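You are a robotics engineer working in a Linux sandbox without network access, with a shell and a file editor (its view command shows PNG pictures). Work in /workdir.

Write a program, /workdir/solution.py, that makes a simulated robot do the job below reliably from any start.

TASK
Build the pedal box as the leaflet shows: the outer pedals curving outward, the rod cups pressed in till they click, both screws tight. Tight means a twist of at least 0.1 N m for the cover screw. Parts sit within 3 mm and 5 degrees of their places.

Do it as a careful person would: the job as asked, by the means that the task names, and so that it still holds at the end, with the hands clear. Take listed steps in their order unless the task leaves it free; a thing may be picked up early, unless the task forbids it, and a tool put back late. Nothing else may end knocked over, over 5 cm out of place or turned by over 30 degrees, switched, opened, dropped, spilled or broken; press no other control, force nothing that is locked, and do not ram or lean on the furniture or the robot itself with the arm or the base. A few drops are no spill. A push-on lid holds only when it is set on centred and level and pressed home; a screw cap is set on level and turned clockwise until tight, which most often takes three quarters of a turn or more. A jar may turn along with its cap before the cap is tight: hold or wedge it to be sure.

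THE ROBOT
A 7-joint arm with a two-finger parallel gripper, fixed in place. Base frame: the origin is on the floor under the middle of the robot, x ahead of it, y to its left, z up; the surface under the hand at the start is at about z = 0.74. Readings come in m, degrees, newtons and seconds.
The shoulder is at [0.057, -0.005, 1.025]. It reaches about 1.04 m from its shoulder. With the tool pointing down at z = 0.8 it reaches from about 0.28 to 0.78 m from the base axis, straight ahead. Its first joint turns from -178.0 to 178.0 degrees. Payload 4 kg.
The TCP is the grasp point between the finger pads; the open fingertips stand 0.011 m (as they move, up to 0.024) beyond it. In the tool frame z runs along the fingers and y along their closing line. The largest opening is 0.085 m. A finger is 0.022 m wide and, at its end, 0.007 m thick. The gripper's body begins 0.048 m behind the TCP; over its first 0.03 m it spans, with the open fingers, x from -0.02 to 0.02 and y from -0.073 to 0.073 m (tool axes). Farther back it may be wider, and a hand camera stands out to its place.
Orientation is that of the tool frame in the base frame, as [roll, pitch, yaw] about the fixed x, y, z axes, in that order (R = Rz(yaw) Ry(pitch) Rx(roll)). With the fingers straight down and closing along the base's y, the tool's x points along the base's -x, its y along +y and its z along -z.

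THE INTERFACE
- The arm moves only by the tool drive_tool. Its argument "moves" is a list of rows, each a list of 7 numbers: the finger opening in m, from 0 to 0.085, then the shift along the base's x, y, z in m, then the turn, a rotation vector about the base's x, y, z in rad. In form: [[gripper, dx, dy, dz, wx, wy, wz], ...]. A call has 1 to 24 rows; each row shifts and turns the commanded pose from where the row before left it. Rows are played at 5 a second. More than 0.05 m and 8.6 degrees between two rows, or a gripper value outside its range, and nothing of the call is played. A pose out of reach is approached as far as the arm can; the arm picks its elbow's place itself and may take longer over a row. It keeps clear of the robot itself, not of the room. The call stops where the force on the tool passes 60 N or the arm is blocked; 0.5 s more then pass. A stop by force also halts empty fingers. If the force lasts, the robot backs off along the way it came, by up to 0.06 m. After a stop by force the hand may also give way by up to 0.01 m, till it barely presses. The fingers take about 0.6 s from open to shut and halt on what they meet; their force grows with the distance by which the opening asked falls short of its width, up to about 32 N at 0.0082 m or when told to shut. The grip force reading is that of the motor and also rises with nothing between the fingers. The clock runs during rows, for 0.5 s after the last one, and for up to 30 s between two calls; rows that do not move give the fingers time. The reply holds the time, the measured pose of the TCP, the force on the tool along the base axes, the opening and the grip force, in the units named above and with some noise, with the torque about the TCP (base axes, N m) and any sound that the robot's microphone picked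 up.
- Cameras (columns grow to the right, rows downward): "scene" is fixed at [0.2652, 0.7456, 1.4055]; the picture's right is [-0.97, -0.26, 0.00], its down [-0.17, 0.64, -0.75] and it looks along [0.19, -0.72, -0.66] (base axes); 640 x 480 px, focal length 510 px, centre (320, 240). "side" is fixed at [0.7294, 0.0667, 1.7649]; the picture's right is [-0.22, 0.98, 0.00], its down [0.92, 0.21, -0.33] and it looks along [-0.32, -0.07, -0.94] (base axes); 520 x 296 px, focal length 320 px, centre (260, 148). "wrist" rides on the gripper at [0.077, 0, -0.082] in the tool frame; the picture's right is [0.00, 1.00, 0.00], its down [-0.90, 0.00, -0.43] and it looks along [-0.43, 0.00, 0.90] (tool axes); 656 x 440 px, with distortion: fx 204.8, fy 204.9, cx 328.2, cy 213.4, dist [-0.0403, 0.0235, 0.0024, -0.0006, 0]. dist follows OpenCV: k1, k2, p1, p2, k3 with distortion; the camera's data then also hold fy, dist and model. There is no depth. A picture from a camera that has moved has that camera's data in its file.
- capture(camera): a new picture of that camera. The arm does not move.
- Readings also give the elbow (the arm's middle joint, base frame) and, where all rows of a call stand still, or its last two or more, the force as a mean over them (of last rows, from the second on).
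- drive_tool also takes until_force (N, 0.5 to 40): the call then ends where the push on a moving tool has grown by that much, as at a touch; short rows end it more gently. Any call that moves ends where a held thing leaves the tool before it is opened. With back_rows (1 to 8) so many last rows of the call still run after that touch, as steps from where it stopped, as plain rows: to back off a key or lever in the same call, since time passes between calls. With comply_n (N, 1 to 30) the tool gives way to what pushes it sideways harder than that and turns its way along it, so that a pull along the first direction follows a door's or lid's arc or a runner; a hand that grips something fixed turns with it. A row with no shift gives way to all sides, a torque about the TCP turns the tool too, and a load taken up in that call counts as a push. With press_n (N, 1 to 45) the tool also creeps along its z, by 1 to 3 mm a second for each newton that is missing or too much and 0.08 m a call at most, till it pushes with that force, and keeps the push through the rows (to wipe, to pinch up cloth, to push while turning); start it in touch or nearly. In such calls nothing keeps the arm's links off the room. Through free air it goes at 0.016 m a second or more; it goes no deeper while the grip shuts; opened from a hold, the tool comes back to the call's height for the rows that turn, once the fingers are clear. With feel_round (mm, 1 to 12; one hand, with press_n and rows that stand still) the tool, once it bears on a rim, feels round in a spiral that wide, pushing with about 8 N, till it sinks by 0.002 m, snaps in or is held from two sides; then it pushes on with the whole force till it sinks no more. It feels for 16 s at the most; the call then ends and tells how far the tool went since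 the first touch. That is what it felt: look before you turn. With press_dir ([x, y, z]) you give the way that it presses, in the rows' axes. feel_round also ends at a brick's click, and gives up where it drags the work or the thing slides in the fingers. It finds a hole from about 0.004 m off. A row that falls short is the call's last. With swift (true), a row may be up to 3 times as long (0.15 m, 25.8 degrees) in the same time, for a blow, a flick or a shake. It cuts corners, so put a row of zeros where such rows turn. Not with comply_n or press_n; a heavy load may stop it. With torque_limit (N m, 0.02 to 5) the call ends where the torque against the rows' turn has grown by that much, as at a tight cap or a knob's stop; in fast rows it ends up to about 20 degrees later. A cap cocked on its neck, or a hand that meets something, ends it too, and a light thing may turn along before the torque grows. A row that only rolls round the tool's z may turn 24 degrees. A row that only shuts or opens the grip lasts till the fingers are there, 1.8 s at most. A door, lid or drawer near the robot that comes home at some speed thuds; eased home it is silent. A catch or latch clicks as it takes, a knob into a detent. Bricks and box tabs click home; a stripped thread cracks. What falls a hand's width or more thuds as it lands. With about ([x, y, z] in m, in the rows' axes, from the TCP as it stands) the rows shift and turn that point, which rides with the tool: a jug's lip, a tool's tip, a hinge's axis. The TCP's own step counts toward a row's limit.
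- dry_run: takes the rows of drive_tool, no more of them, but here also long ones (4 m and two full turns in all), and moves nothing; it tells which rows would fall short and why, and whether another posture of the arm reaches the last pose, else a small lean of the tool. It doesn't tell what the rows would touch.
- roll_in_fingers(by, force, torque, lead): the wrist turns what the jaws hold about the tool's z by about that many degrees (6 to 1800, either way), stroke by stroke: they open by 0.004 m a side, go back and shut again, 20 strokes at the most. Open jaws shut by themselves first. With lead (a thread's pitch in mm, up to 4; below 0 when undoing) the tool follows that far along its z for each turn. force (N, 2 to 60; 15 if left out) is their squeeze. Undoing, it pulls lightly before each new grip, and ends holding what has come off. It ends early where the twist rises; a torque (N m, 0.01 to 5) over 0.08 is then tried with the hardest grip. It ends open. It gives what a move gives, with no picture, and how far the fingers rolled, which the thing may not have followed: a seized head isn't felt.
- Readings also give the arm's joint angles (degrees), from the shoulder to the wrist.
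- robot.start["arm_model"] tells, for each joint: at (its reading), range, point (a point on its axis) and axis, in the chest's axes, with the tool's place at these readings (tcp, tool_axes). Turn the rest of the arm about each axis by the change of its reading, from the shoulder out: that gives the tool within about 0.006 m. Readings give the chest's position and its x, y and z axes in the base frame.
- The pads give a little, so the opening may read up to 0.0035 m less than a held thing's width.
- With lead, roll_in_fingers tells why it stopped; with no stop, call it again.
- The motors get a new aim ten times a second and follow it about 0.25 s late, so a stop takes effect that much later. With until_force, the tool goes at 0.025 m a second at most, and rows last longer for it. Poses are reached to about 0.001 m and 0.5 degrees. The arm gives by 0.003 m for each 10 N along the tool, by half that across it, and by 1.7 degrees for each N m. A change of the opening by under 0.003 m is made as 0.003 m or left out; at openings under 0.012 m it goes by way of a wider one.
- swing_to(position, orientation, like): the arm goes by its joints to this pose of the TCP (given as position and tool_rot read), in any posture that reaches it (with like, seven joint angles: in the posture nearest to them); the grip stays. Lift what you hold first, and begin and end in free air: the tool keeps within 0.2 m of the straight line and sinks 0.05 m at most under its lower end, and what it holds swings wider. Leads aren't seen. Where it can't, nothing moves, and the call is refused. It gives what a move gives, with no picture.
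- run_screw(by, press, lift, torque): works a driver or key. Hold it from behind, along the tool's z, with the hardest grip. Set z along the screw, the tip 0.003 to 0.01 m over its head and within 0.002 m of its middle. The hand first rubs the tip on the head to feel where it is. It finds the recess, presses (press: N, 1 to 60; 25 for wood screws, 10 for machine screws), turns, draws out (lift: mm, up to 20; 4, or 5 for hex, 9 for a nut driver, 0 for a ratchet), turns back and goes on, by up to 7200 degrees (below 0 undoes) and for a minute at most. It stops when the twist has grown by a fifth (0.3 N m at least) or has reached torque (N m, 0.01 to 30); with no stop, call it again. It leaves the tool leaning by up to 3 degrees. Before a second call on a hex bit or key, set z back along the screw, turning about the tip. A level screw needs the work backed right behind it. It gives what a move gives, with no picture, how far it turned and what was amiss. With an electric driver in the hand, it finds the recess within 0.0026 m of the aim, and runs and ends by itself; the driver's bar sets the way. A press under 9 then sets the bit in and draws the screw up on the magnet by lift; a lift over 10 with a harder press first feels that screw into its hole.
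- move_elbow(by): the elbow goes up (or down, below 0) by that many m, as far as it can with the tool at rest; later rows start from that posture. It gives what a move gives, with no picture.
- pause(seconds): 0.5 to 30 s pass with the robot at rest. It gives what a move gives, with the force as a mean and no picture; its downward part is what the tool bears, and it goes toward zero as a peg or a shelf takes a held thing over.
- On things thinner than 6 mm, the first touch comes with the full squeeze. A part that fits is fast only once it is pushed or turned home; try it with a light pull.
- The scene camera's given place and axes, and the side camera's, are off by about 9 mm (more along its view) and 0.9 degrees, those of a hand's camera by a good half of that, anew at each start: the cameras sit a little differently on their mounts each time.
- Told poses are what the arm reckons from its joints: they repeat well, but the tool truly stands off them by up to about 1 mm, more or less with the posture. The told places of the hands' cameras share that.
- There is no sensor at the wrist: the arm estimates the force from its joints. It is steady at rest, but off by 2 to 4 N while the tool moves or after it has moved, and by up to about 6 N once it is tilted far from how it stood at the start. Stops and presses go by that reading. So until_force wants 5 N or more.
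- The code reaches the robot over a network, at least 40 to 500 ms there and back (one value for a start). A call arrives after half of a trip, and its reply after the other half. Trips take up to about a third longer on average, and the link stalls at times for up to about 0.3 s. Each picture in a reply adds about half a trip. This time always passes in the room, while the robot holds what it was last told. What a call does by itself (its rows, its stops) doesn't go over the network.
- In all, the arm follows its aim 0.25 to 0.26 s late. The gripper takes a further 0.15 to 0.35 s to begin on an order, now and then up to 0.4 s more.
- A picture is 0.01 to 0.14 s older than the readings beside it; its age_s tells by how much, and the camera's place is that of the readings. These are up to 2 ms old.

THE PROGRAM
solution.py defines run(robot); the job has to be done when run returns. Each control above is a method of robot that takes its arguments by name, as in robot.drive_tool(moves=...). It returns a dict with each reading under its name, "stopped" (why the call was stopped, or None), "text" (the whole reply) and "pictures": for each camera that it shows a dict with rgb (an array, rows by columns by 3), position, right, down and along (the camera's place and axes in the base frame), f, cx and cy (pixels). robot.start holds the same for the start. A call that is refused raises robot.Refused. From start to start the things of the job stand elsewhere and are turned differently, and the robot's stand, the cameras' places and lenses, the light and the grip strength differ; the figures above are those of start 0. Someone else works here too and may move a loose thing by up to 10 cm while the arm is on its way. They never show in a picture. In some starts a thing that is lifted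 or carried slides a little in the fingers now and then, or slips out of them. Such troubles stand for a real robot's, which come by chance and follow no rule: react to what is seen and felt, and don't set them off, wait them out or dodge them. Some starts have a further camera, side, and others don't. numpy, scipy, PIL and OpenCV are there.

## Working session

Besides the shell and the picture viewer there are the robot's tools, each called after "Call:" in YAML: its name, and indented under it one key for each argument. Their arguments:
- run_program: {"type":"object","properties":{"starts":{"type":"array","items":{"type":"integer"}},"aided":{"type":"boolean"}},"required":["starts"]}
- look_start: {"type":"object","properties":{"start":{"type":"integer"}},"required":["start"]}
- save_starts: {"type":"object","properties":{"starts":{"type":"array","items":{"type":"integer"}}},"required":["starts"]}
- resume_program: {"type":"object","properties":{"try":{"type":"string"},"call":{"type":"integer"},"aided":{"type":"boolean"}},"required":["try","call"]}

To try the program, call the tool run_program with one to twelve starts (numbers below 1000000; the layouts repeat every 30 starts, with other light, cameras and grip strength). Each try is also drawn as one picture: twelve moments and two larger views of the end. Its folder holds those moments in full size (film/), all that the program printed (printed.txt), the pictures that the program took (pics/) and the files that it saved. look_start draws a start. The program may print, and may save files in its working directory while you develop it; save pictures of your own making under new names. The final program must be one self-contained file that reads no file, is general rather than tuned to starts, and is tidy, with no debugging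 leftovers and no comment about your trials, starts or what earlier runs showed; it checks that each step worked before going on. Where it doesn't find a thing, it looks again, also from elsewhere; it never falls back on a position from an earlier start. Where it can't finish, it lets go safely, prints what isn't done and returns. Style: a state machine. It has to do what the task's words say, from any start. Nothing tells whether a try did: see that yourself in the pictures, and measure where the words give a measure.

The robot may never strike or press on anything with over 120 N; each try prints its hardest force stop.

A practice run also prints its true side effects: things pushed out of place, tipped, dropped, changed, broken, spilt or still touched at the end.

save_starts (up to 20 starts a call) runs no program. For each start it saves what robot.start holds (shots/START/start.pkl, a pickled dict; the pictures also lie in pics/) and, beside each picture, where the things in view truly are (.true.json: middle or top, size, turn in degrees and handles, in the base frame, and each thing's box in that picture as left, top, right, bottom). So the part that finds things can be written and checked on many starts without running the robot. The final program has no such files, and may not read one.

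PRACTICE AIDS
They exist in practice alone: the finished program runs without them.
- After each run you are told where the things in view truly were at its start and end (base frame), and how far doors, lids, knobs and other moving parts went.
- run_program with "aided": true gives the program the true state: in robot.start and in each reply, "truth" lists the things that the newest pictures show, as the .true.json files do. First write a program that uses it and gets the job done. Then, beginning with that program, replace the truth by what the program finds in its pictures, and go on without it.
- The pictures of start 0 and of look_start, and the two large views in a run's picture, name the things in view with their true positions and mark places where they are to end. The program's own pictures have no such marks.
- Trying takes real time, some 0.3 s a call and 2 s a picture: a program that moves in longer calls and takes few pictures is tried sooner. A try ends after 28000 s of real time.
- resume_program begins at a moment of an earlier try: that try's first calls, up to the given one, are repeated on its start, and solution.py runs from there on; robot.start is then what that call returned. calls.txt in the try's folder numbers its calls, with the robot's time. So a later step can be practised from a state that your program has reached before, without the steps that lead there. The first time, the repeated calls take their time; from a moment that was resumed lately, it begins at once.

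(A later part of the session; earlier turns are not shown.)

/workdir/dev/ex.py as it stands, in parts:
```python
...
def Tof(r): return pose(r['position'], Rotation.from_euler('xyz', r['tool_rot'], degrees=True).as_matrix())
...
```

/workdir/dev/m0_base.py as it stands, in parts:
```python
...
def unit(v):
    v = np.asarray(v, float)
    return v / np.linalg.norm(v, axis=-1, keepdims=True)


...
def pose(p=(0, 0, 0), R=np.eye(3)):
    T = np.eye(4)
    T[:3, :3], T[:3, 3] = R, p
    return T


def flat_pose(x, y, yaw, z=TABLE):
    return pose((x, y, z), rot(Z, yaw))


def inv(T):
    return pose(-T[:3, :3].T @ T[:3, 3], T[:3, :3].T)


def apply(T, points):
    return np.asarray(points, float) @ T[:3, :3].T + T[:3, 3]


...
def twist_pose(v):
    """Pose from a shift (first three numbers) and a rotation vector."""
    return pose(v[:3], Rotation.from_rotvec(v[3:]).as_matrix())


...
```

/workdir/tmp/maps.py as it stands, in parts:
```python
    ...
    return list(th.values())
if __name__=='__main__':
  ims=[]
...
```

Call:
run_program:
  starts: [21]
  aided: true

```text
start 21: the program ran to its end; ended at 219 s after 78 calls; force stops 0; side effects: pd block was pushed out of place; picture: runs/004_start21/film.png
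truly, at the start (base frame, m): pedal box middle [0.535, 0.13, 0.772], turned -90.0 degrees; felt buffer middle [0.638, -0.075, 0.749], turned -178.0 degrees; soft pedal middle [0.481, 0.442, 0.748], turned -85.0 degrees; felt buffer middle [0.621, -0.181, 0.749], turned 66.0 degrees; sostenuto pedal middle [0.491, 0.302, 0.747], turned -90.0 degrees; felt buffer middle [0.746, -0.15, 0.749], turned 96.0 degrees; sustain pedal middle [0.469, 0.361, 0.748], turned -90.0 degrees; pedal box cover middle [0.446, -0.143, 0.768], turned -142.0 degrees; rod cup middle [0.415, 0.03, 0.749], turned -179.0 degrees; rod cup middle [0.375, 0.209, 0.749], turned -62.0 degrees; rod cup middle [0.432, 0.07, 0.749], turned -27.0 degrees; cover screw middle [0.405, 0.121, 0.744], turned -157.0 degrees; cover screw middle [0.638, -0.13, 0.744], turned -17.0 degrees; parts block middle [0.658, 0.13, 0.751], turned -90.0 degrees; leaflet middle [0.825, 0.127, 0.873], turned -82.0 degrees; red plug middle [0.47, -0.323, 0.747], turned 0.0 degrees
truly, at the end (base frame, m): pedal box middle [0.647, 0.261, 0.772], turned -48.0 degrees; felt buffer middle [0.638, -0.075, 0.749], turned -178.0 degrees; soft pedal middle [0.481, 0.442, 0.748], turned -85.0 degrees; felt buffer middle [0.621, -0.181, 0.749], turned 66.0 degrees; sostenuto pedal middle [0.498, 0.357, 0.747], turned -69.0 degrees; felt buffer middle [0.746, -0.15, 0.749], turned 96.0 degrees; sustain pedal middle [0.466, 0.38, 0.748], turned -74.0 degrees; pedal box cover middle [0.446, -0.143, 0.768], turned -142.0 degrees; rod cup middle [0.415, 0.03, 0.749], turned -179.0 degrees; rod cup middle [0.375, 0.209, 0.749], turned -62.0 degrees; rod cup middle [0.432, 0.07, 0.749], turned -27.0 degrees; cover screw middle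 [0.405, 0.121, 0.744], turned -157.0 degrees; cover screw middle [0.638, -0.13, 0.744], turned -17.0 degrees; parts block middle [0.778, 0.195, 0.751], turned -91.0 degrees; leaflet middle [0.891, 0.138, 0.873], turned -91.0 degrees; cross screwdriver middle [0.651, 0.414, 0.755], turned 120.0 degrees
: 'row 1 (row 1: joint 4 at its end (1 is at the shoulder); short by 0.388 m and 0.0 degrees; no clear posture reaches the last pose from here)', 'truth': [{'name': 'pedal box', 'centre': [0.647, 0.261, 0.772], 'size': [0.26, 0.144, 0.065], 'yaw': -48.0, 'tilt': 0, 'foot_top_z': [0.74, 0.805]}, {'name': 'felt buffer', 'centre': [0.638, -0.075, 0.749], 'size': [0.022, 0.022, 0.018], 'yaw': -178.0, 'tilt': 0, 'foot_top_z': [0.74, 0.758]}, {'name': 'soft pedal', 'centre': [0.481, 0.442, 0.748], 'size': [0.053, 0.246, 0.015], 'yaw': -85.0, 'tilt': 0, 'foot_top_z': [0.74, 0.755]}, {'name': 'felt buffer', 'centre': [0.621, -0.181, 0.749], 'size': [0.022, 0.022, 0.018], 'yaw': 66.0, 'tilt': 0, 'foot_top_z': [0.74, 0.758]}, {'name': 'sostenuto pedal', 'centre': [0.498, 0.357, 0.747], 'size': [0.042, 0.246, 0.015], 'yaw': -69.0, 'tilt': 0, 'foot_top_z': [0.74, 0.755]}, {'name': 'felt buffer', 'centre': [0.746, -0.15, 0.749], 'size': [0.022, 0.022, 0.018], 'yaw': 96.0, 'tilt': 0, 'foot_top_z': [0.74, 0.758]}, {'name': 'sustain pedal', 'centre': [0.466, 0.38, 0.748], 'size': [0.053, 0.246, 0.015], 'yaw': -74.0, 'tilt': 0, 'foot_top_z': [0.74, 0.755]}, {'name': 'pedal box cover', 'centre': [0.446, -0.143, 0.768], 'size': [0.268, 0.11, 0.056], 'yaw': -142.0, 'tilt': 0, 'foot_top_z': [0.74, 0.796]}, {'name': 'rod cup', 'centre': [0.415, 0.03, 0.749], 'size': [0.018, 0.018, 0.024], 'yaw': -179.0, 'tilt': 90, 'foot_top_z': [0.74, 0.758]}, {'name': 'rod cup', 'centre': [0.375, 0.209, 0.749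], 'size': [0.018, 0.018, 0.024], 'yaw': -62.0, 'tilt': 90, 'foot_top_z': [0.739, 0.759]}, {'name': 'rod cup', 'centre': [0.432, 0.07, 0.749], 'size': [0.018, 0.018, 0.024], 'yaw': -27.0, 'tilt': 90, 'foot_top_z': [0.74, 0.758]}, {'name': 'cover screw', 'centre': [0.405, 0.121, 0.744], 'size': [0.011, 0.011, 0.025], 'yaw': -157.0, 'tilt': 82, 'foot_top_z': [0.736, 0.752]}, {'name': 'cover screw', 'centre': [0.638, -0.13, 0.744], 'size': [0.011, 0.011, 0.025], 'yaw': -17.0, 'tilt': 82, 'foot_top_z': [0.736, 0.752]}, {'name': 'parts block', 'centre': [0.778, 0.195, 0.751], 'size': [0.21, 0.036, 0.022], 'yaw': -91.0, 'tilt': 0, 'foot_top_z': [0.74, 0.762]}, {'name': 'leaflet', 'centre': [0.891, 0.138, 0.873], 'size': [0.42, 0.193, 0.265], 'yaw': -91.0, 'tilt': 0, 'foot_top_z': [0.74, 1.005]}, {'name': 'cross screwdriver', 'centre': [0.651, 0.414, 0.755], 'size': [0.204, 0.034, 0.031], 'yaw': 120.0, 'tilt': 0, 'foot_top_z': [0.74, 0.771], 'handles': [[0.679, 0.365, 0.755]]}], 'pictures': {}}
```

```bash
cd /workdir; cut -c1-200 runs/004_start21/printed.txt | head -41
```

```text
cal0 2.3 [-0.1  0.4  0.1] [-0.1 -0.   0.2] [-5.7, 35.3, -34.6, 86.3, 21.3, 65.1, 147.2] [ -6.  34. -34.  87.  20.  65. 147.] None
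cal1 3.1 [-0.2 -0.1 -0.1] [ 0.04  0.14 -0.2 ] [15.6, 30.7, 0.8, 87.2, -0.5, 62.3, 105.2] [ 15.  31.  -0.  87.  -0.  62. 105.] None
cal2 4.2 [-0.1  0.  -0.3] [0.1  0.17 0.1 ] [15.0, 30.8, 0.0, 87.2, -0.2, 62.2, 45.2] [15. 31. -0. 87. -0. 62. 45.] None
cal3 4.0 [-0.1  0.3 -0.3] [ 0.2 -0.  -0.1] [15.5, 30.6, 0.7, 87.4, -0.6, 61.9, -14.7] [ 15.  31.  -0.  87.  -0.  62. -15.] None
cal4 4.9 [-0.4  0.3 -0.4] [-0.08 -0.12  0.2 ] [16.4, 30.6, 1.8, 87.5, -1.0, 61.9, -94.2] [ 15.  31.  -0.  87.  -0.  62. -95.] None
cal5 3.5 [-0.5  0.  -0.3] [ 0.13  0.15 -0.  ] [16.7, 30.7, 2.6, 87.3, -1.6, 62.2, -143.7] [  15.   31.   -0.   87.   -0.   62. -145.] None
 22.0 [0.5345, 0.13, 0.9297] [179.8, 0.0, -130.0] F [-0.6, 1.5, -0.5] M [-0.18, -0.15, -0.08] w 0.0851 0.1 []
ov0 16.1 [ 0.7 -0.1 -0.4] [-0.36 -0.06 -0.13] [1.3, 52.6, -26.4, 56.8, 11.5, 98.2, 156.3] [  2.  52. -25.  58.  10.  98. 157.] None
ov1 16.6 [-0.3  0.3  0.4] [-0.18  0.14 -0.01] [6.9, 52.2, 38.4, 60.4, -18.8, 99.3, -153.6] [   6.   53.   37.   59.  -19.   99. -154.] None
no ik
ov2 skipped
ov3 14.3 [-0.2 -0.2 -0.1] [ 0.04  0.18 -0.01] [-7.4, 27.9, -3.3, 100.5, -28.8, 57.4, 111.4] [ -5.  28.  -0. 101. -31.  58. 113.] None
ov4 3.5 [-0.  -0.2 -0.1] [-0.   -0.36 -0.  ] [0.6, 22.9, -23.8, 96.8, 19.0, 49.7, 147.6] [  1.  22. -23.  97.  18.  50. 148.] None
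ov5 5.4 [-0.2  0.  -0. ] [-0.26  0.09  0.26] [21.1, 20.1, -0.6, 98.7, 24.2, 72.4, 58.9] [22. 20.  0. 99. 24. 72. 59.] None
ov6 8.9 [ 0.1 -0.   0.3] [-0.04 -0.18  0.02] [25.2, 20.8, 1.4, 97.4, -28.2, 54.6, -98.7] [  24.   21.   -0.   97.  -28.   55. -100.] None
box0 1.8 [ 0.  -0.4 -0.2] [ 0.19 -0.06  0.05] [-0.3, 52.1, -26.5, 70.4, 15.8, 76.5, 154.8] [  0.  51. -25.  71.  15.  76. 155.] None
box1 1.6 [ 0.1 -0.3 -0.4] [-0.1   0.04  0.13] [-13.5, 53.7, -37.9, 73.2, 26.2, 78.2, 155.1] [-14.  53. -38.  74.  26.  78. 155.] None
box2 2.0 [0.1 0.5 0. ] [-0.    0.04  0.2 ] [8.7, 54.8, -25.4, 63.8, 13.9, 79.1, 149.2] [  9.  54. -25.  65.  13.  79. 149.] None
box3 2.6 [0.4 0.  0.3] [-0.1   0.34  0.19] [3.8, 33.4, -18.8, 98.3, 16.0, 46.9, 150.2] [  5.  33. -18.  99.  15.  46. 150.] None
box4 3.3 [0.  0.2 0.3] [0.09 0.14 0.26] [-0.2, 63.2, -33.4, 50.3, 21.9, 92.1, 155.3] [ -1.  62. -34.  52.  22.  92. 155.] None
box5 4.6 [0.7 0.1 0.5] [ 0.04 -0.1  -0.11] [11.6, 35.2, -0.5, 95.4, -6.9, 48.4, 82.3] [12. 35.  0. 96. -7. 48. 83.] None
box6 1.6 [-0.4 -0.4 -0.5] [ 0.14  0.   -0.  ] [-1.2, 34.1, -1.7, 97.9, -6.4, 48.2, 94.1] [ 0. 34.  0. 98. -7. 48. 95.] None
box7 2.7 [ 0.1 -0.4  0.1] [-0.06  0.1   0.09] [26.7, 39.3, -0.4, 84.1, 4.9, 58.9, 60.4] [27. 39.  0. 84.  5. 59. 60.] None
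box8 9.6 [-0.2 -0.2  0.2] [-0.04  0.1   0.19] [19.7, 36.7, 1.9, 92.3, 5.2, 52.9, -111.2] [  19.   37.   -0.   92.    7.   53. -113.] None
box9 1.6 [-0.2  0.5 -0.2] [-0.04  0.1   0.19] [30.2, 41.2, 2.5, 83.1, 3.9, 58.4, -120.2] [  29.   41.    0.   83.    6.   58. -122.] None
box10 6.0 [ 0.4 -0.2 -0.1] [-0.15  0.29  0.05] [14.0, 40.2, -0.3, 80.8, -5.9, 72.5, -21.8] [ 14.  40.  -0.  81.  -6.  72. -22.] None
ped0 2.1 [ 0.2  0.  -0.5] [ 0.1  -0.16 -0.03] [28.7, 62.4, -2.6, 50.5, -5.6, 80.5, 151.3] [ 30.  62.  -0.  50.  -8.  81. 152.] None
no ik
ped1 skipped
ped2 1.6 [-0.4  0.7  0.1] [ 0.   -0.16 -0.  ] [34.6, 57.8, -1.9, 65.1, -7.8, 69.9, 147.7] [ 35.  58.  -0.  65. -10.  70. 149.] None
ped3 5.5 [ 0.5  0.2 -0. ] [ 0.04 -0.   -0.1 ] [34.7, 47.6, -0.2, 79.5, -5.8, 49.9, 58.8] [35. 48. -0. 80. -6. 50. 59.] None
ped4 1.8 [-0.1 -0.8 -0.5] [0.24 0.1  0.1 ] [30.6, 57.4, 0.3, 62.3, -1.1, 60.0, 60.3] [31. 57. -0. 62. -1. 60. 60.] None
ped5 2.3 [0.1 0.3 0.4] [ 0.24 -0.1   0.2 ] [41.5, 43.3, -0.4, 92.1, -0.4, 43.9, 48.7] [42. 43. -0. 92. -1. 44. 49.] None
oth0 15.9 [ 0.6 -0.1  0.2] [ 0.29 -0.06  0.02] [2.0, 43.3, 30.1, 90.3, -15.6, 66.3, -148.2] [   1.   44.   29.   90.  -15.   66. -149.] None
oth1 15.8 [0.3 0.3 0.1] [0.07 0.15 0.23] [-40.9, 40.8, -15.8, 92.4, 2.3, 61.4, 146.5] [-41.  40. -15.  93.   2.  61. 147.] None
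oth2 2.4 [-0.1 -0.7  0.5] [ 0.16 -0.13  0.12] [-21.8, 22.5, -0.5, 120.2, 3.8, 33.4, 148.3] [-21.  23.   0. 120.   4.  33. 148.] None
oth3 2.2 [-0.2  0.7 -0.1] [-0.1   0.24 -0.07] [-13.8, 47.5, -29.2, 103.2, 23.6, 52.2, 152.4] [-13.  46. -28. 104.  22.  52. 153.] None
oth4 1.4 [0.1 0.4 0.2] [-0.19  0.24 -0.15] [-5.2, 47.7, -27.4, 101.4, 19.9, 52.0, 148.3] [ -6.  47. -28. 102.  20.  52. 148.] None
oth5 3.9 [-0.1  0.2  0.3] [0.14 0.1  0.11] [19.9, 31.5, 14.9, 129.5, -35.7, 23.3, 116.2] [ 23.  32.  19. 129. -40.  24. 120.] None
oth6 1.5 [-0.4 -0.7 -0.4] [0.24 0.2  0.22] [7.1, 32.6, 14.4, 126.4, -32.0, 26.0, 124.8] [ 10.  33.  18. 126. -36.  27. 128.] None
oth7 5.8 [ 0.3 -0.5  0.4] [ 0.1  -0.16 -0.13] [9.0, 73.4, -8.0, 20.0, 4.4, 101.9, 167.8] [  9.  73. -10.  20.   7. 102. 167.] None
```

```bash
cd /workdir; cat > dev/m1_cam.py <<'E'

# ---------------------------------------------------------------- pictures

class View:
    """A picture of the hand's camera, with where the camera and the tool stood."""

    _bearings = {}

    def __init__(self, reply, mount):
        data = reply["pictures"]["wrist"]
        self.rgb = np.asarray(data["rgb"], np.uint8)
        self.height, self.width = self.rgb.shape[:2]
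        self.focal = np.array([data["f"], data.get("fy", data["f"])], float)
        self.centre = np.array([data["cx"], data["cy"]], float) - 0.5
        self.dist = np.array(data.get("dist", np.zeros(5)), float)
        axes = Rotation.from_matrix(np.array([data["right"], data["down"], data["along"]]).T).as_matrix()
        self.told = pose(data["position"], axes)
        self.mount = mount

    @property
    def T(self):
        return self.told @ self.mount.correction

    @property
    def eye(self):
        return self.T[:3, 3]

    @property
    def tool(self):
        return self.told @ inv(self.mount.told)

    def pixels_of(self, local):
        depth = np.maximum(local[..., 2], 1e-4)
        x, y = local[..., 0] / depth, local[..., 1] / depth
        r2 = x * x + y * y
        k1, k2, p1, p2, k3 = self.dist
        s = np.minimum(r2, 4.0)
        radial = 1 + s * (k1 + s * (k2 + s * k3))
        u = x * radial + 2 * p1 * x * y + p2 * (s + 2 * np.minimum(x * x, 4.0))
        v = y * radial + p1 * (s + 2 * np.minimum(y * y, 4.0)) + 2 * p2 * x * y
        return np.stack([u, v], axis=-1) * self.focal + self.centre

    def project(self, points):
        return self.pixels_of(apply(inv(self.T), points))

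    def bearings(self, pixels):
        K = np.array([[self.focal[0], 0, self.centre[0]], [0, self.focal[1], self.centre[1]], [0, 0, 1]])
        flat = cv2.undistortPointsIter(np.asarray(pixels, float).reshape(-1, 1, 2), K, self.dist, None, None,
                                       (cv2.TERM_CRITERIA_COUNT, 20, 0)).reshape(-1, 2)
        return np.c_[flat, np.ones(len(flat))]

    def on_plane(self, pixels, z):
        rays = self.bearings(pixels) @ self.T[:3, :3].T
        return self.eye + rays * ((z - self.eye[2]) / np.minimum(rays[:, 2], -1e-3))[:, None]

    def sample(self, image, pixels, fill=0):
        shape = pixels.shape[:-1]
        flat = np.clip(pixels, -9, 9999).reshape(-1, 2).astype(np.float32)
        padded = np.resize(flat, (-(-len(flat) // 1024), 1024, 2))
        out = cv2.remap(image, padded, None, cv2.INTER_LINEAR, borderValue=(fill,) * 4)
        return out.reshape((-1,) + image.shape[2:])[:len(flat)].reshape(shape + image.shape[2:])


class Mount:
    """Where the camera is told to sit on the hand, and by how much it is found to sit otherwise."""

    def __init__(self):
        self.told = None
        self.correction = np.eye(4)

E
cat > dev/lib.py <<'E'
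import sys,pickle,glob,os,time
D=os.path.dirname(os.path.abspath(__file__))
for f in sorted(glob.glob(D+'/m[0-9]*_*.py')): exec(compile(open(f).read(),f,'exec'))
exec(open(D+'/ex.py').read())
np.set_printoptions(precision=4,suppress=True,linewidth=160)
def load(f): return pickle.load(open(f,'rb'))
E
cat > dev/ba0.py <<'E'
from lib import *
R=sys.argv[1]
names=[f'cal{i}' for i in range(6)]+[f'ov{i}' for i in (0,1,3,4,5,6)]+[f'box{i}' for i in range(11)]+[f'ped{i}' for i in (0,2,3,4,5)]+[f'oth{i}' for i in range(7)]
m=Mount(); rs=[load(f'{R}/{n}.pkl') for n in names]; V=[View(r,m) for r in rs]
M=np.array([inv(Tof(r['arm']))@v.told for r,v in zip(rs,V)])
print(M.mean(0),M.std(0)); print(rs[0].keys()); print([ (n,[t['centre'] for t in load(f'{R}/{n}.pkl')['truth'] if t['name']=='pedal box']) for n in ('oth6','oth7')])
# ortho
res=0.001; x0,y0=0.28,-0.35; nx,ny=520,900
G=np.stack(np.meshgrid(x0+res*np.arange(nx),y0+res*np.arange(ny),[0.755],indexing='ij'),-1)[:,:,0]
grip=np.median([cv2.cvtColor(v.rgb,cv2.COLOR_RGB2GRAY) for v in V],0)
gm=(np.percentile([cv2.cvtColor(v.rgb,cv2.COLOR_RGB2GRAY) for v in V],80,axis=0)<60); gm[:230]=0; gm=cv2.dilate(gm.astype(np.uint8),np.ones((13,13)))
sift=cv2.SIFT_create(contrastThreshold=0.015); F=[]
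for v in V:
    px=v.project(G); im=v.sample(cv2.cvtColor(v.rgb,cv2.COLOR_RGB2GRAY),px); ok=v.sample(1-gm,px)
    ok=cv2.erode(ok,np.ones((9,9)))
    k,d=sift.detectAndCompute(im,ok); p=np.array([q.pt for q in k])-0.25
    W=np.c_[x0+res*p[:,1],y0+res*p[:,0],np.full(len(p),0.755)]
    F.append((v.project(W),d,W))
I,J,A,B=[],[],[],[]
bf=cv2.BFMatcher()
for i in range(len(V)):
  for j in range(i):
    mm=[a for a,b in bf.knnMatch(F[i][1],F[j][1],k=2) if a.distance<0.7*b.distance and np.linalg.norm(F[i][2][a.queryIdx]-F[j][2][a.trainIdx])<0.04]
    for a in mm: I.append(i);J.append(j);A.append(F[i][0][a.queryIdx]);B.append(F[j][0][a.trainIdx])
I,J,A,B=map(np.array,(I,J,A,B)); print(len(I))
told=np.array([v.told for v in V])
def resid(x,free=False,pp=False):
    d=x[6:8] if pp else 0
    a=unit(V[0].bearings(A+d)); b=unit(V[0].bearings(B+d))
    T=told@twist_pose(x[:6])
    ra=np.einsum('nij,nj->ni',T[I,:3,:3],a); rb=np.einsum('nij,nj->ni',T[J,:3,:3],b)
    o=T[J,:3,3]-T[I,:3,3]; n=np.cross(ra,rb); 
    # angular epipolar error
    e=(n*o).sum(1)/np.sqrt((np.cross(o,ra)**2).sum(1)+(np.cross(o,rb)**2).sum(1)+1e-9)
    return e*205
for pp in (False,True):
    x=np.zeros(8 if pp else 6)
    for fs in (3,1,0.4):
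        s=optimize.least_squares(resid,x,loss='cauchy',f_scale=fs,kwargs=dict(pp=pp),x_scale=[.001]*6+[.2]*(2*pp)); x=s.x
    e=resid(x,pp=pp); print(x[:3]*1000,np.degrees(x[3:6]),x[6:],np.median(abs(e)),np.median(abs(resid(x*0))))
    if not pp: pickle.dump((x,M.mean(0)),open(f'{R}/he.pkl','wb'))
E
cd dev; time python3 ba0.py ../runs/004_start21
```

```text
[[ 0.0008 -0.9025 -0.4307  0.077 ]
 [ 1.      0.0008  0.0001  0.0001]
 [ 0.0003 -0.4307  0.9025 -0.081 ]
 [ 0.      0.      0.      1.    ]] [[0.0007 0.0004 0.0009 0.0002]
 [0.     0.0006 0.0012 0.0002]
 [0.0011 0.0009 0.0004 0.0002]
 [0.     0.     0.     0.    ]]
dict_keys(['stopped', 'text', 'taken', 'truth', 'pictures', 'arm'])
[('oth6', [[0.535, 0.13, 0.772]]), ('oth7', [[0.647, 0.261, 0.772]])]
5127
[-0.5728  0.7667 11.3255] [-0.3096 -0.4153  0.1573] [] 0.21940851548567575 1.6224451564950602
[-0.4804  0.4851 11.3664] [-0.3204 -0.3863  0.1566] [-0.2163  0.1765] 0.21791227137113275 1.6224451564950602
real	0m7.211s
user	0m9.817s
sys	0m0.781s
```

```bash
cd /workdir/dev; cat > meas.py <<'E'
from lib import *
R='../runs/004_start21'
x,Mt=load(f'{R}/he.pkl'); m=Mount(); m.correction=twist_pose(x); m.told=Mt
def V(n): return View(load(f'{R}/{n}.pkl'),m)
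allv=[V(f'box{i}') for i in range(11)]+[V(f'oth{i}') for i in range(7)]+[V(f'ov{i}') for i in (0,1,3,4,5,6)]
gm=(np.percentile([cv2.cvtColor(v.rgb,cv2.COLOR_RGB2GRAY) for v in allv],80,axis=0)<60); gm[:230]=0; gm=cv2.dilate(gm.astype(np.uint8),np.ones((9,9)))
def ortho(vs,T,ur,vr,w,res=0.0002,axes=(0,1,2),grid=0.01,gamma=0.7):
    u=np.arange(ur[0],ur[1],res); v=np.arange(vr[1],vr[0],-res)
    U,Vv=np.meshgrid(u,v); P=np.zeros(U.shape+(3,)); P[...,axes[0]]=U; P[...,axes[1]]=Vv; P[...,axes[2]]=w
    G=apply(T,P); acc=0; ws=0
    for q in vs:
        px=q.project(G); ok=q.sample((1-gm).astype(np.float32),px)>0.99
        wt=ok*1.0/np.linalg.norm(G-q.eye,axis=-1)**4
        acc=acc+q.sample(q.rgb.astype(np.float32),px)*wt[...,None]; ws=ws+wt
    im=(255*(acc/(ws[...,None]+1e-9)/255)**gamma).astype(np.uint8)[:,:,::-1].copy()
    for a in np.arange(np.ceil(ur[0]/grid),ur[1]/grid):
        c=int(round((a*grid-ur[0])/res))
        cv2.putText(im,f'{a*grid*1000:.0f}',(c-8,12),0,.38,(0,255,255),1)
        for b in np.arange(np.ceil(vr[0]/grid),vr[1]/grid):
            r=int(round((vr[1]-b*grid)/res)); cv2.drawMarker(im,(c,r),(0,255,255),cv2.MARKER_CROSS,5,1)
            if a==np.ceil(ur[0]/grid): cv2.putText(im,f'{b*grid*1000:.0f}',(0,r-3),0,.38,(0,255,255),1)
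    return im
def stack(ims):
    w=max(i.shape[1] for i in ims); return np.vstack([cv2.copyMakeBorder(i,0,4,0,w-i.shape[1],0) for i in ims])
BOX=flat_pose(0.535,0.13,-90)@pose((0,-0.02,0))
if __name__=='__main__':
    vs=[V(f'box{i}') for i in (0,1,2,4,5,6,8,9)]
    # sharpness against height for chosen patches
    for name,ur,vr in (('endwall',(0.105,0.135),(-0.055,0.055)),('screwhole',(0.11,0.127),(-0.008,0.008)),('shelf',(-0.1,0.1),(0.075,0.095)),('floor',(-0.015,0.015),(-0.03,-0.005)),('posts',(-0.03,0.03),(0.005,0.04)),('frontwall',(0.005,0.07),(-0.055,-0.04))):
        out=[]
        for h in np.arange(0.004,0.068,0.001):
            u=np.arange(ur[0],ur[1],0.0005); v=np.arange(vr[0],vr[1],0.0005); U,W=np.meshgrid(u,v); G=apply(BOX,np.stack([U,W,U*0+h],-1))
            S=[]
            for q in vs:
                px=q.project(G)
                if q.sample((1-gm).astype(np.float32),px).min()>0.99:
                    s=np.log(q.sample(q.rgb.astype(np.float32),px)+10); s=s-cv2.GaussianBlur(s,(0,0),3); S.append(s/np.linalg.norm(s))
            out.append((round(float(((np.sum(S,0)**2).sum()-len(S))/max(1,len(S)*(len(S)-1))),2),round(h*1000),len(S)))
        print(name,sorted(out)[::-1][:4])
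E
python3 meas.py
```

```text
endwall [(0.44, 57, 3), (0.43, 55, 4), (0.42, 54, 4), (0.41, 56, 4)]
screwhole [(0.63, 55, 7), (0.62, 54, 7), (0.56, 56, 7), (0.54, 53, 7)]
shelf [(0.01, 4, 2), (0.0, 67, 0), (0.0, 66, 0), (0.0, 65, 0)]
floor [(0.55, 13, 8), (0.54, 14, 8), (0.48, 15, 8), (0.48, 12, 8)]
posts [(0.24, 49, 8), (0.24, 48, 8), (0.24, 47, 8), (0.24, 46, 8)]
frontwall [(0.31, 54, 6), (0.29, 53, 6), (0.27, 55, 6), (0.25, 52, 6)]
```

```bash
cd /workdir/dev; cat > t.py <<'E'
from meas import *
a=ortho([V('box1'),V('box5'),V('box6'),V('box8'),V('box9')],BOX,(-0.02,0.14),(-0.06,0.1),0.055,res=0.00018)
b=ortho([V('box6')],BOX,(-0.02,0.14),(-0.06,0.1),0.049,res=0.00018)
c=ortho([V('box1'),V('box6'),V('box0'),V('box8')],BOX,(-0.02,0.14),(-0.06,0.1),0.014,res=0.00018)
d=ortho([V('box4')],BOX,(-0.02,0.14),(-0.06,0.1),0.024,res=0.00018)
cv2.imwrite('../tmp/a.png',np.vstack([np.hstack([a,b]),np.hstack([c,d])]))
E
python3 t.py
```

```text
(no output)
```

View /workdir/tmp/a.png

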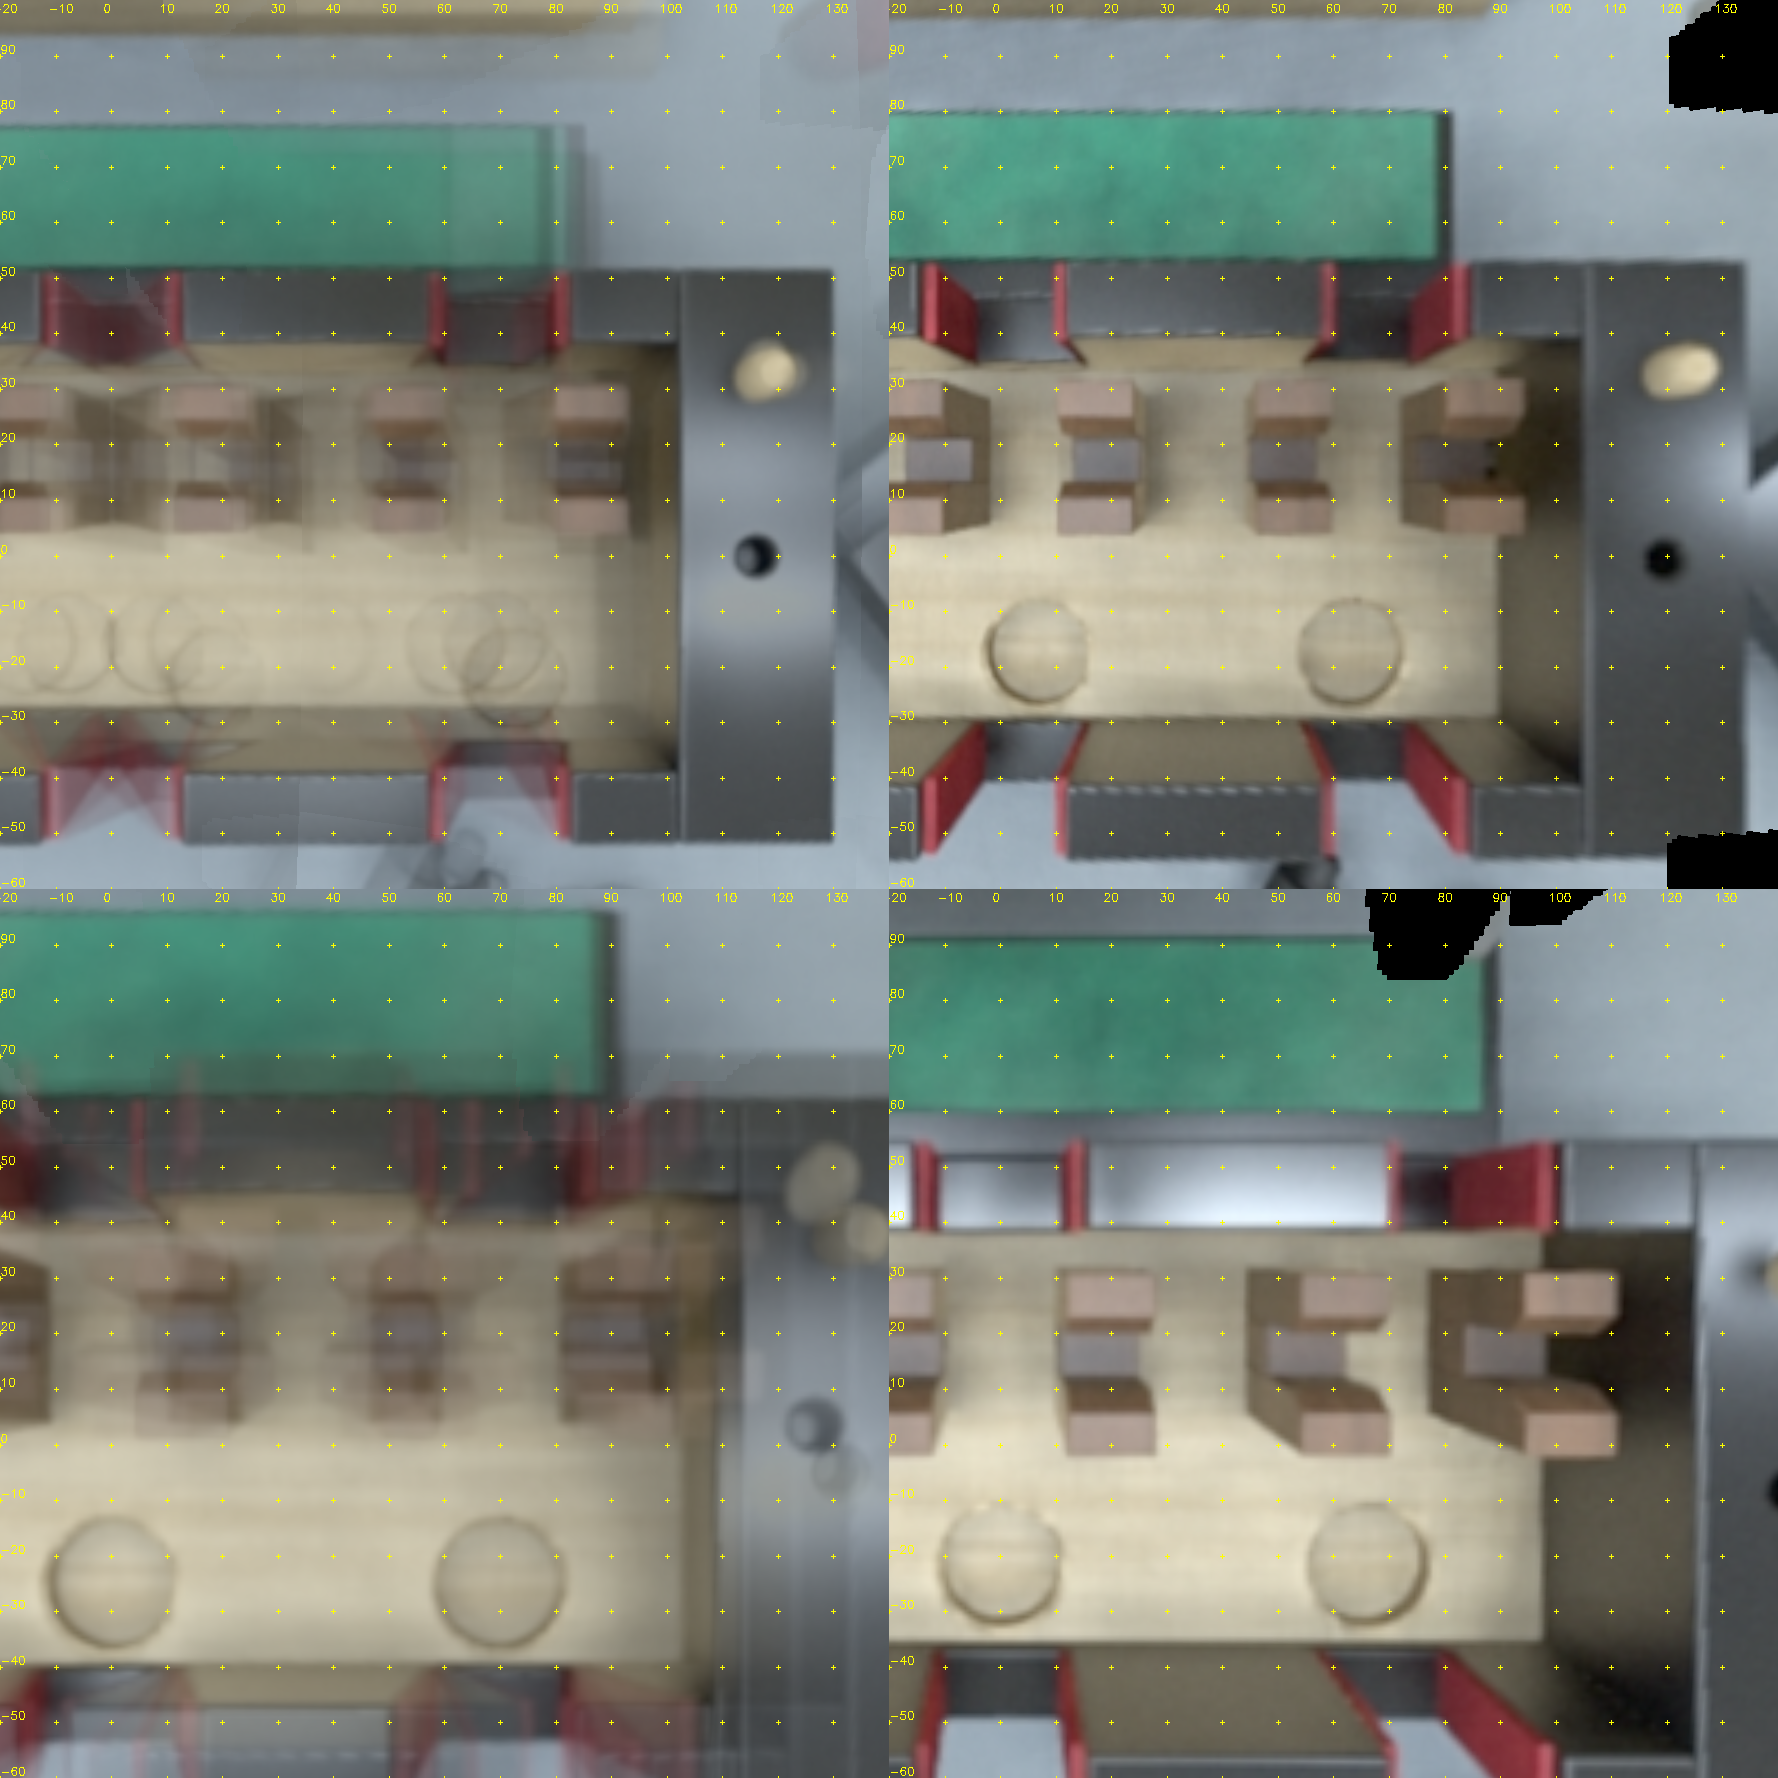

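```bash
cd /workdir/dev
cat > t.py <<'E'
from meas import *
P=flat_pose(0.469,0.361,0)
a=ortho([V('ped0'),V('ped3')],P,(-0.13,0.13),(-0.085,0.035),0.014,res=0.00018)
C=flat_pose(0.446,-0.143,-142)
b=ortho([V('oth0'),V('oth1')],C,(-0.14,0.14),(-0.06,0.06),0.012,res=0.00018*28/26)
cv2.imwrite('../tmp/a.png',stack([a,b]))
def crop(n,p,r=45,s=5):
    v=V(n);c=v.project(np.array(p)).astype(int); im=cv2.copyMakeBorder(v.rgb,r,r,r,r,0)[c[1]:c[1]+2*r,c[0]:c[0]+2*r,::-1]
    return cv2.resize((255*(im/255.)**.7).astype(np.uint8),(450,450),interpolation=cv2.INTER_CUBIC)
c=ortho([V('oth3')],flat_pose(0.415,0.03,0),(-0.02,0.02),(-0.02,0.02),0.009,res=0.0001,grid=.005)
d=ortho([V('oth4')],flat_pose(0.405,0.121,-157),(-0.02,0.02),(-0.02,0.02),0.004,res=0.0001,grid=.005)
e=ortho([V('oth5')],flat_pose(0.405,0.121,-157),(-0.02,0.02),(-0.02,0.02),0.004,res=0.0001,grid=.005)
f=ortho([V('oth6')],flat_pose(0.432,0.07,-27),(-0.02,0.02),(-0.02,0.02),0.009,res=0.0001,grid=.005)
g=ortho([V('box4'),V('box10')],flat_pose(0.658,0.13,-90),(-0.11,0.11),(-0.022,0.022),0.022,res=0.00014)
cv2.imwrite('../tmp/b.png',stack([np.hstack([c,f,d,e]),g]))
E
python3 t.py
```

```text
(no output)
```

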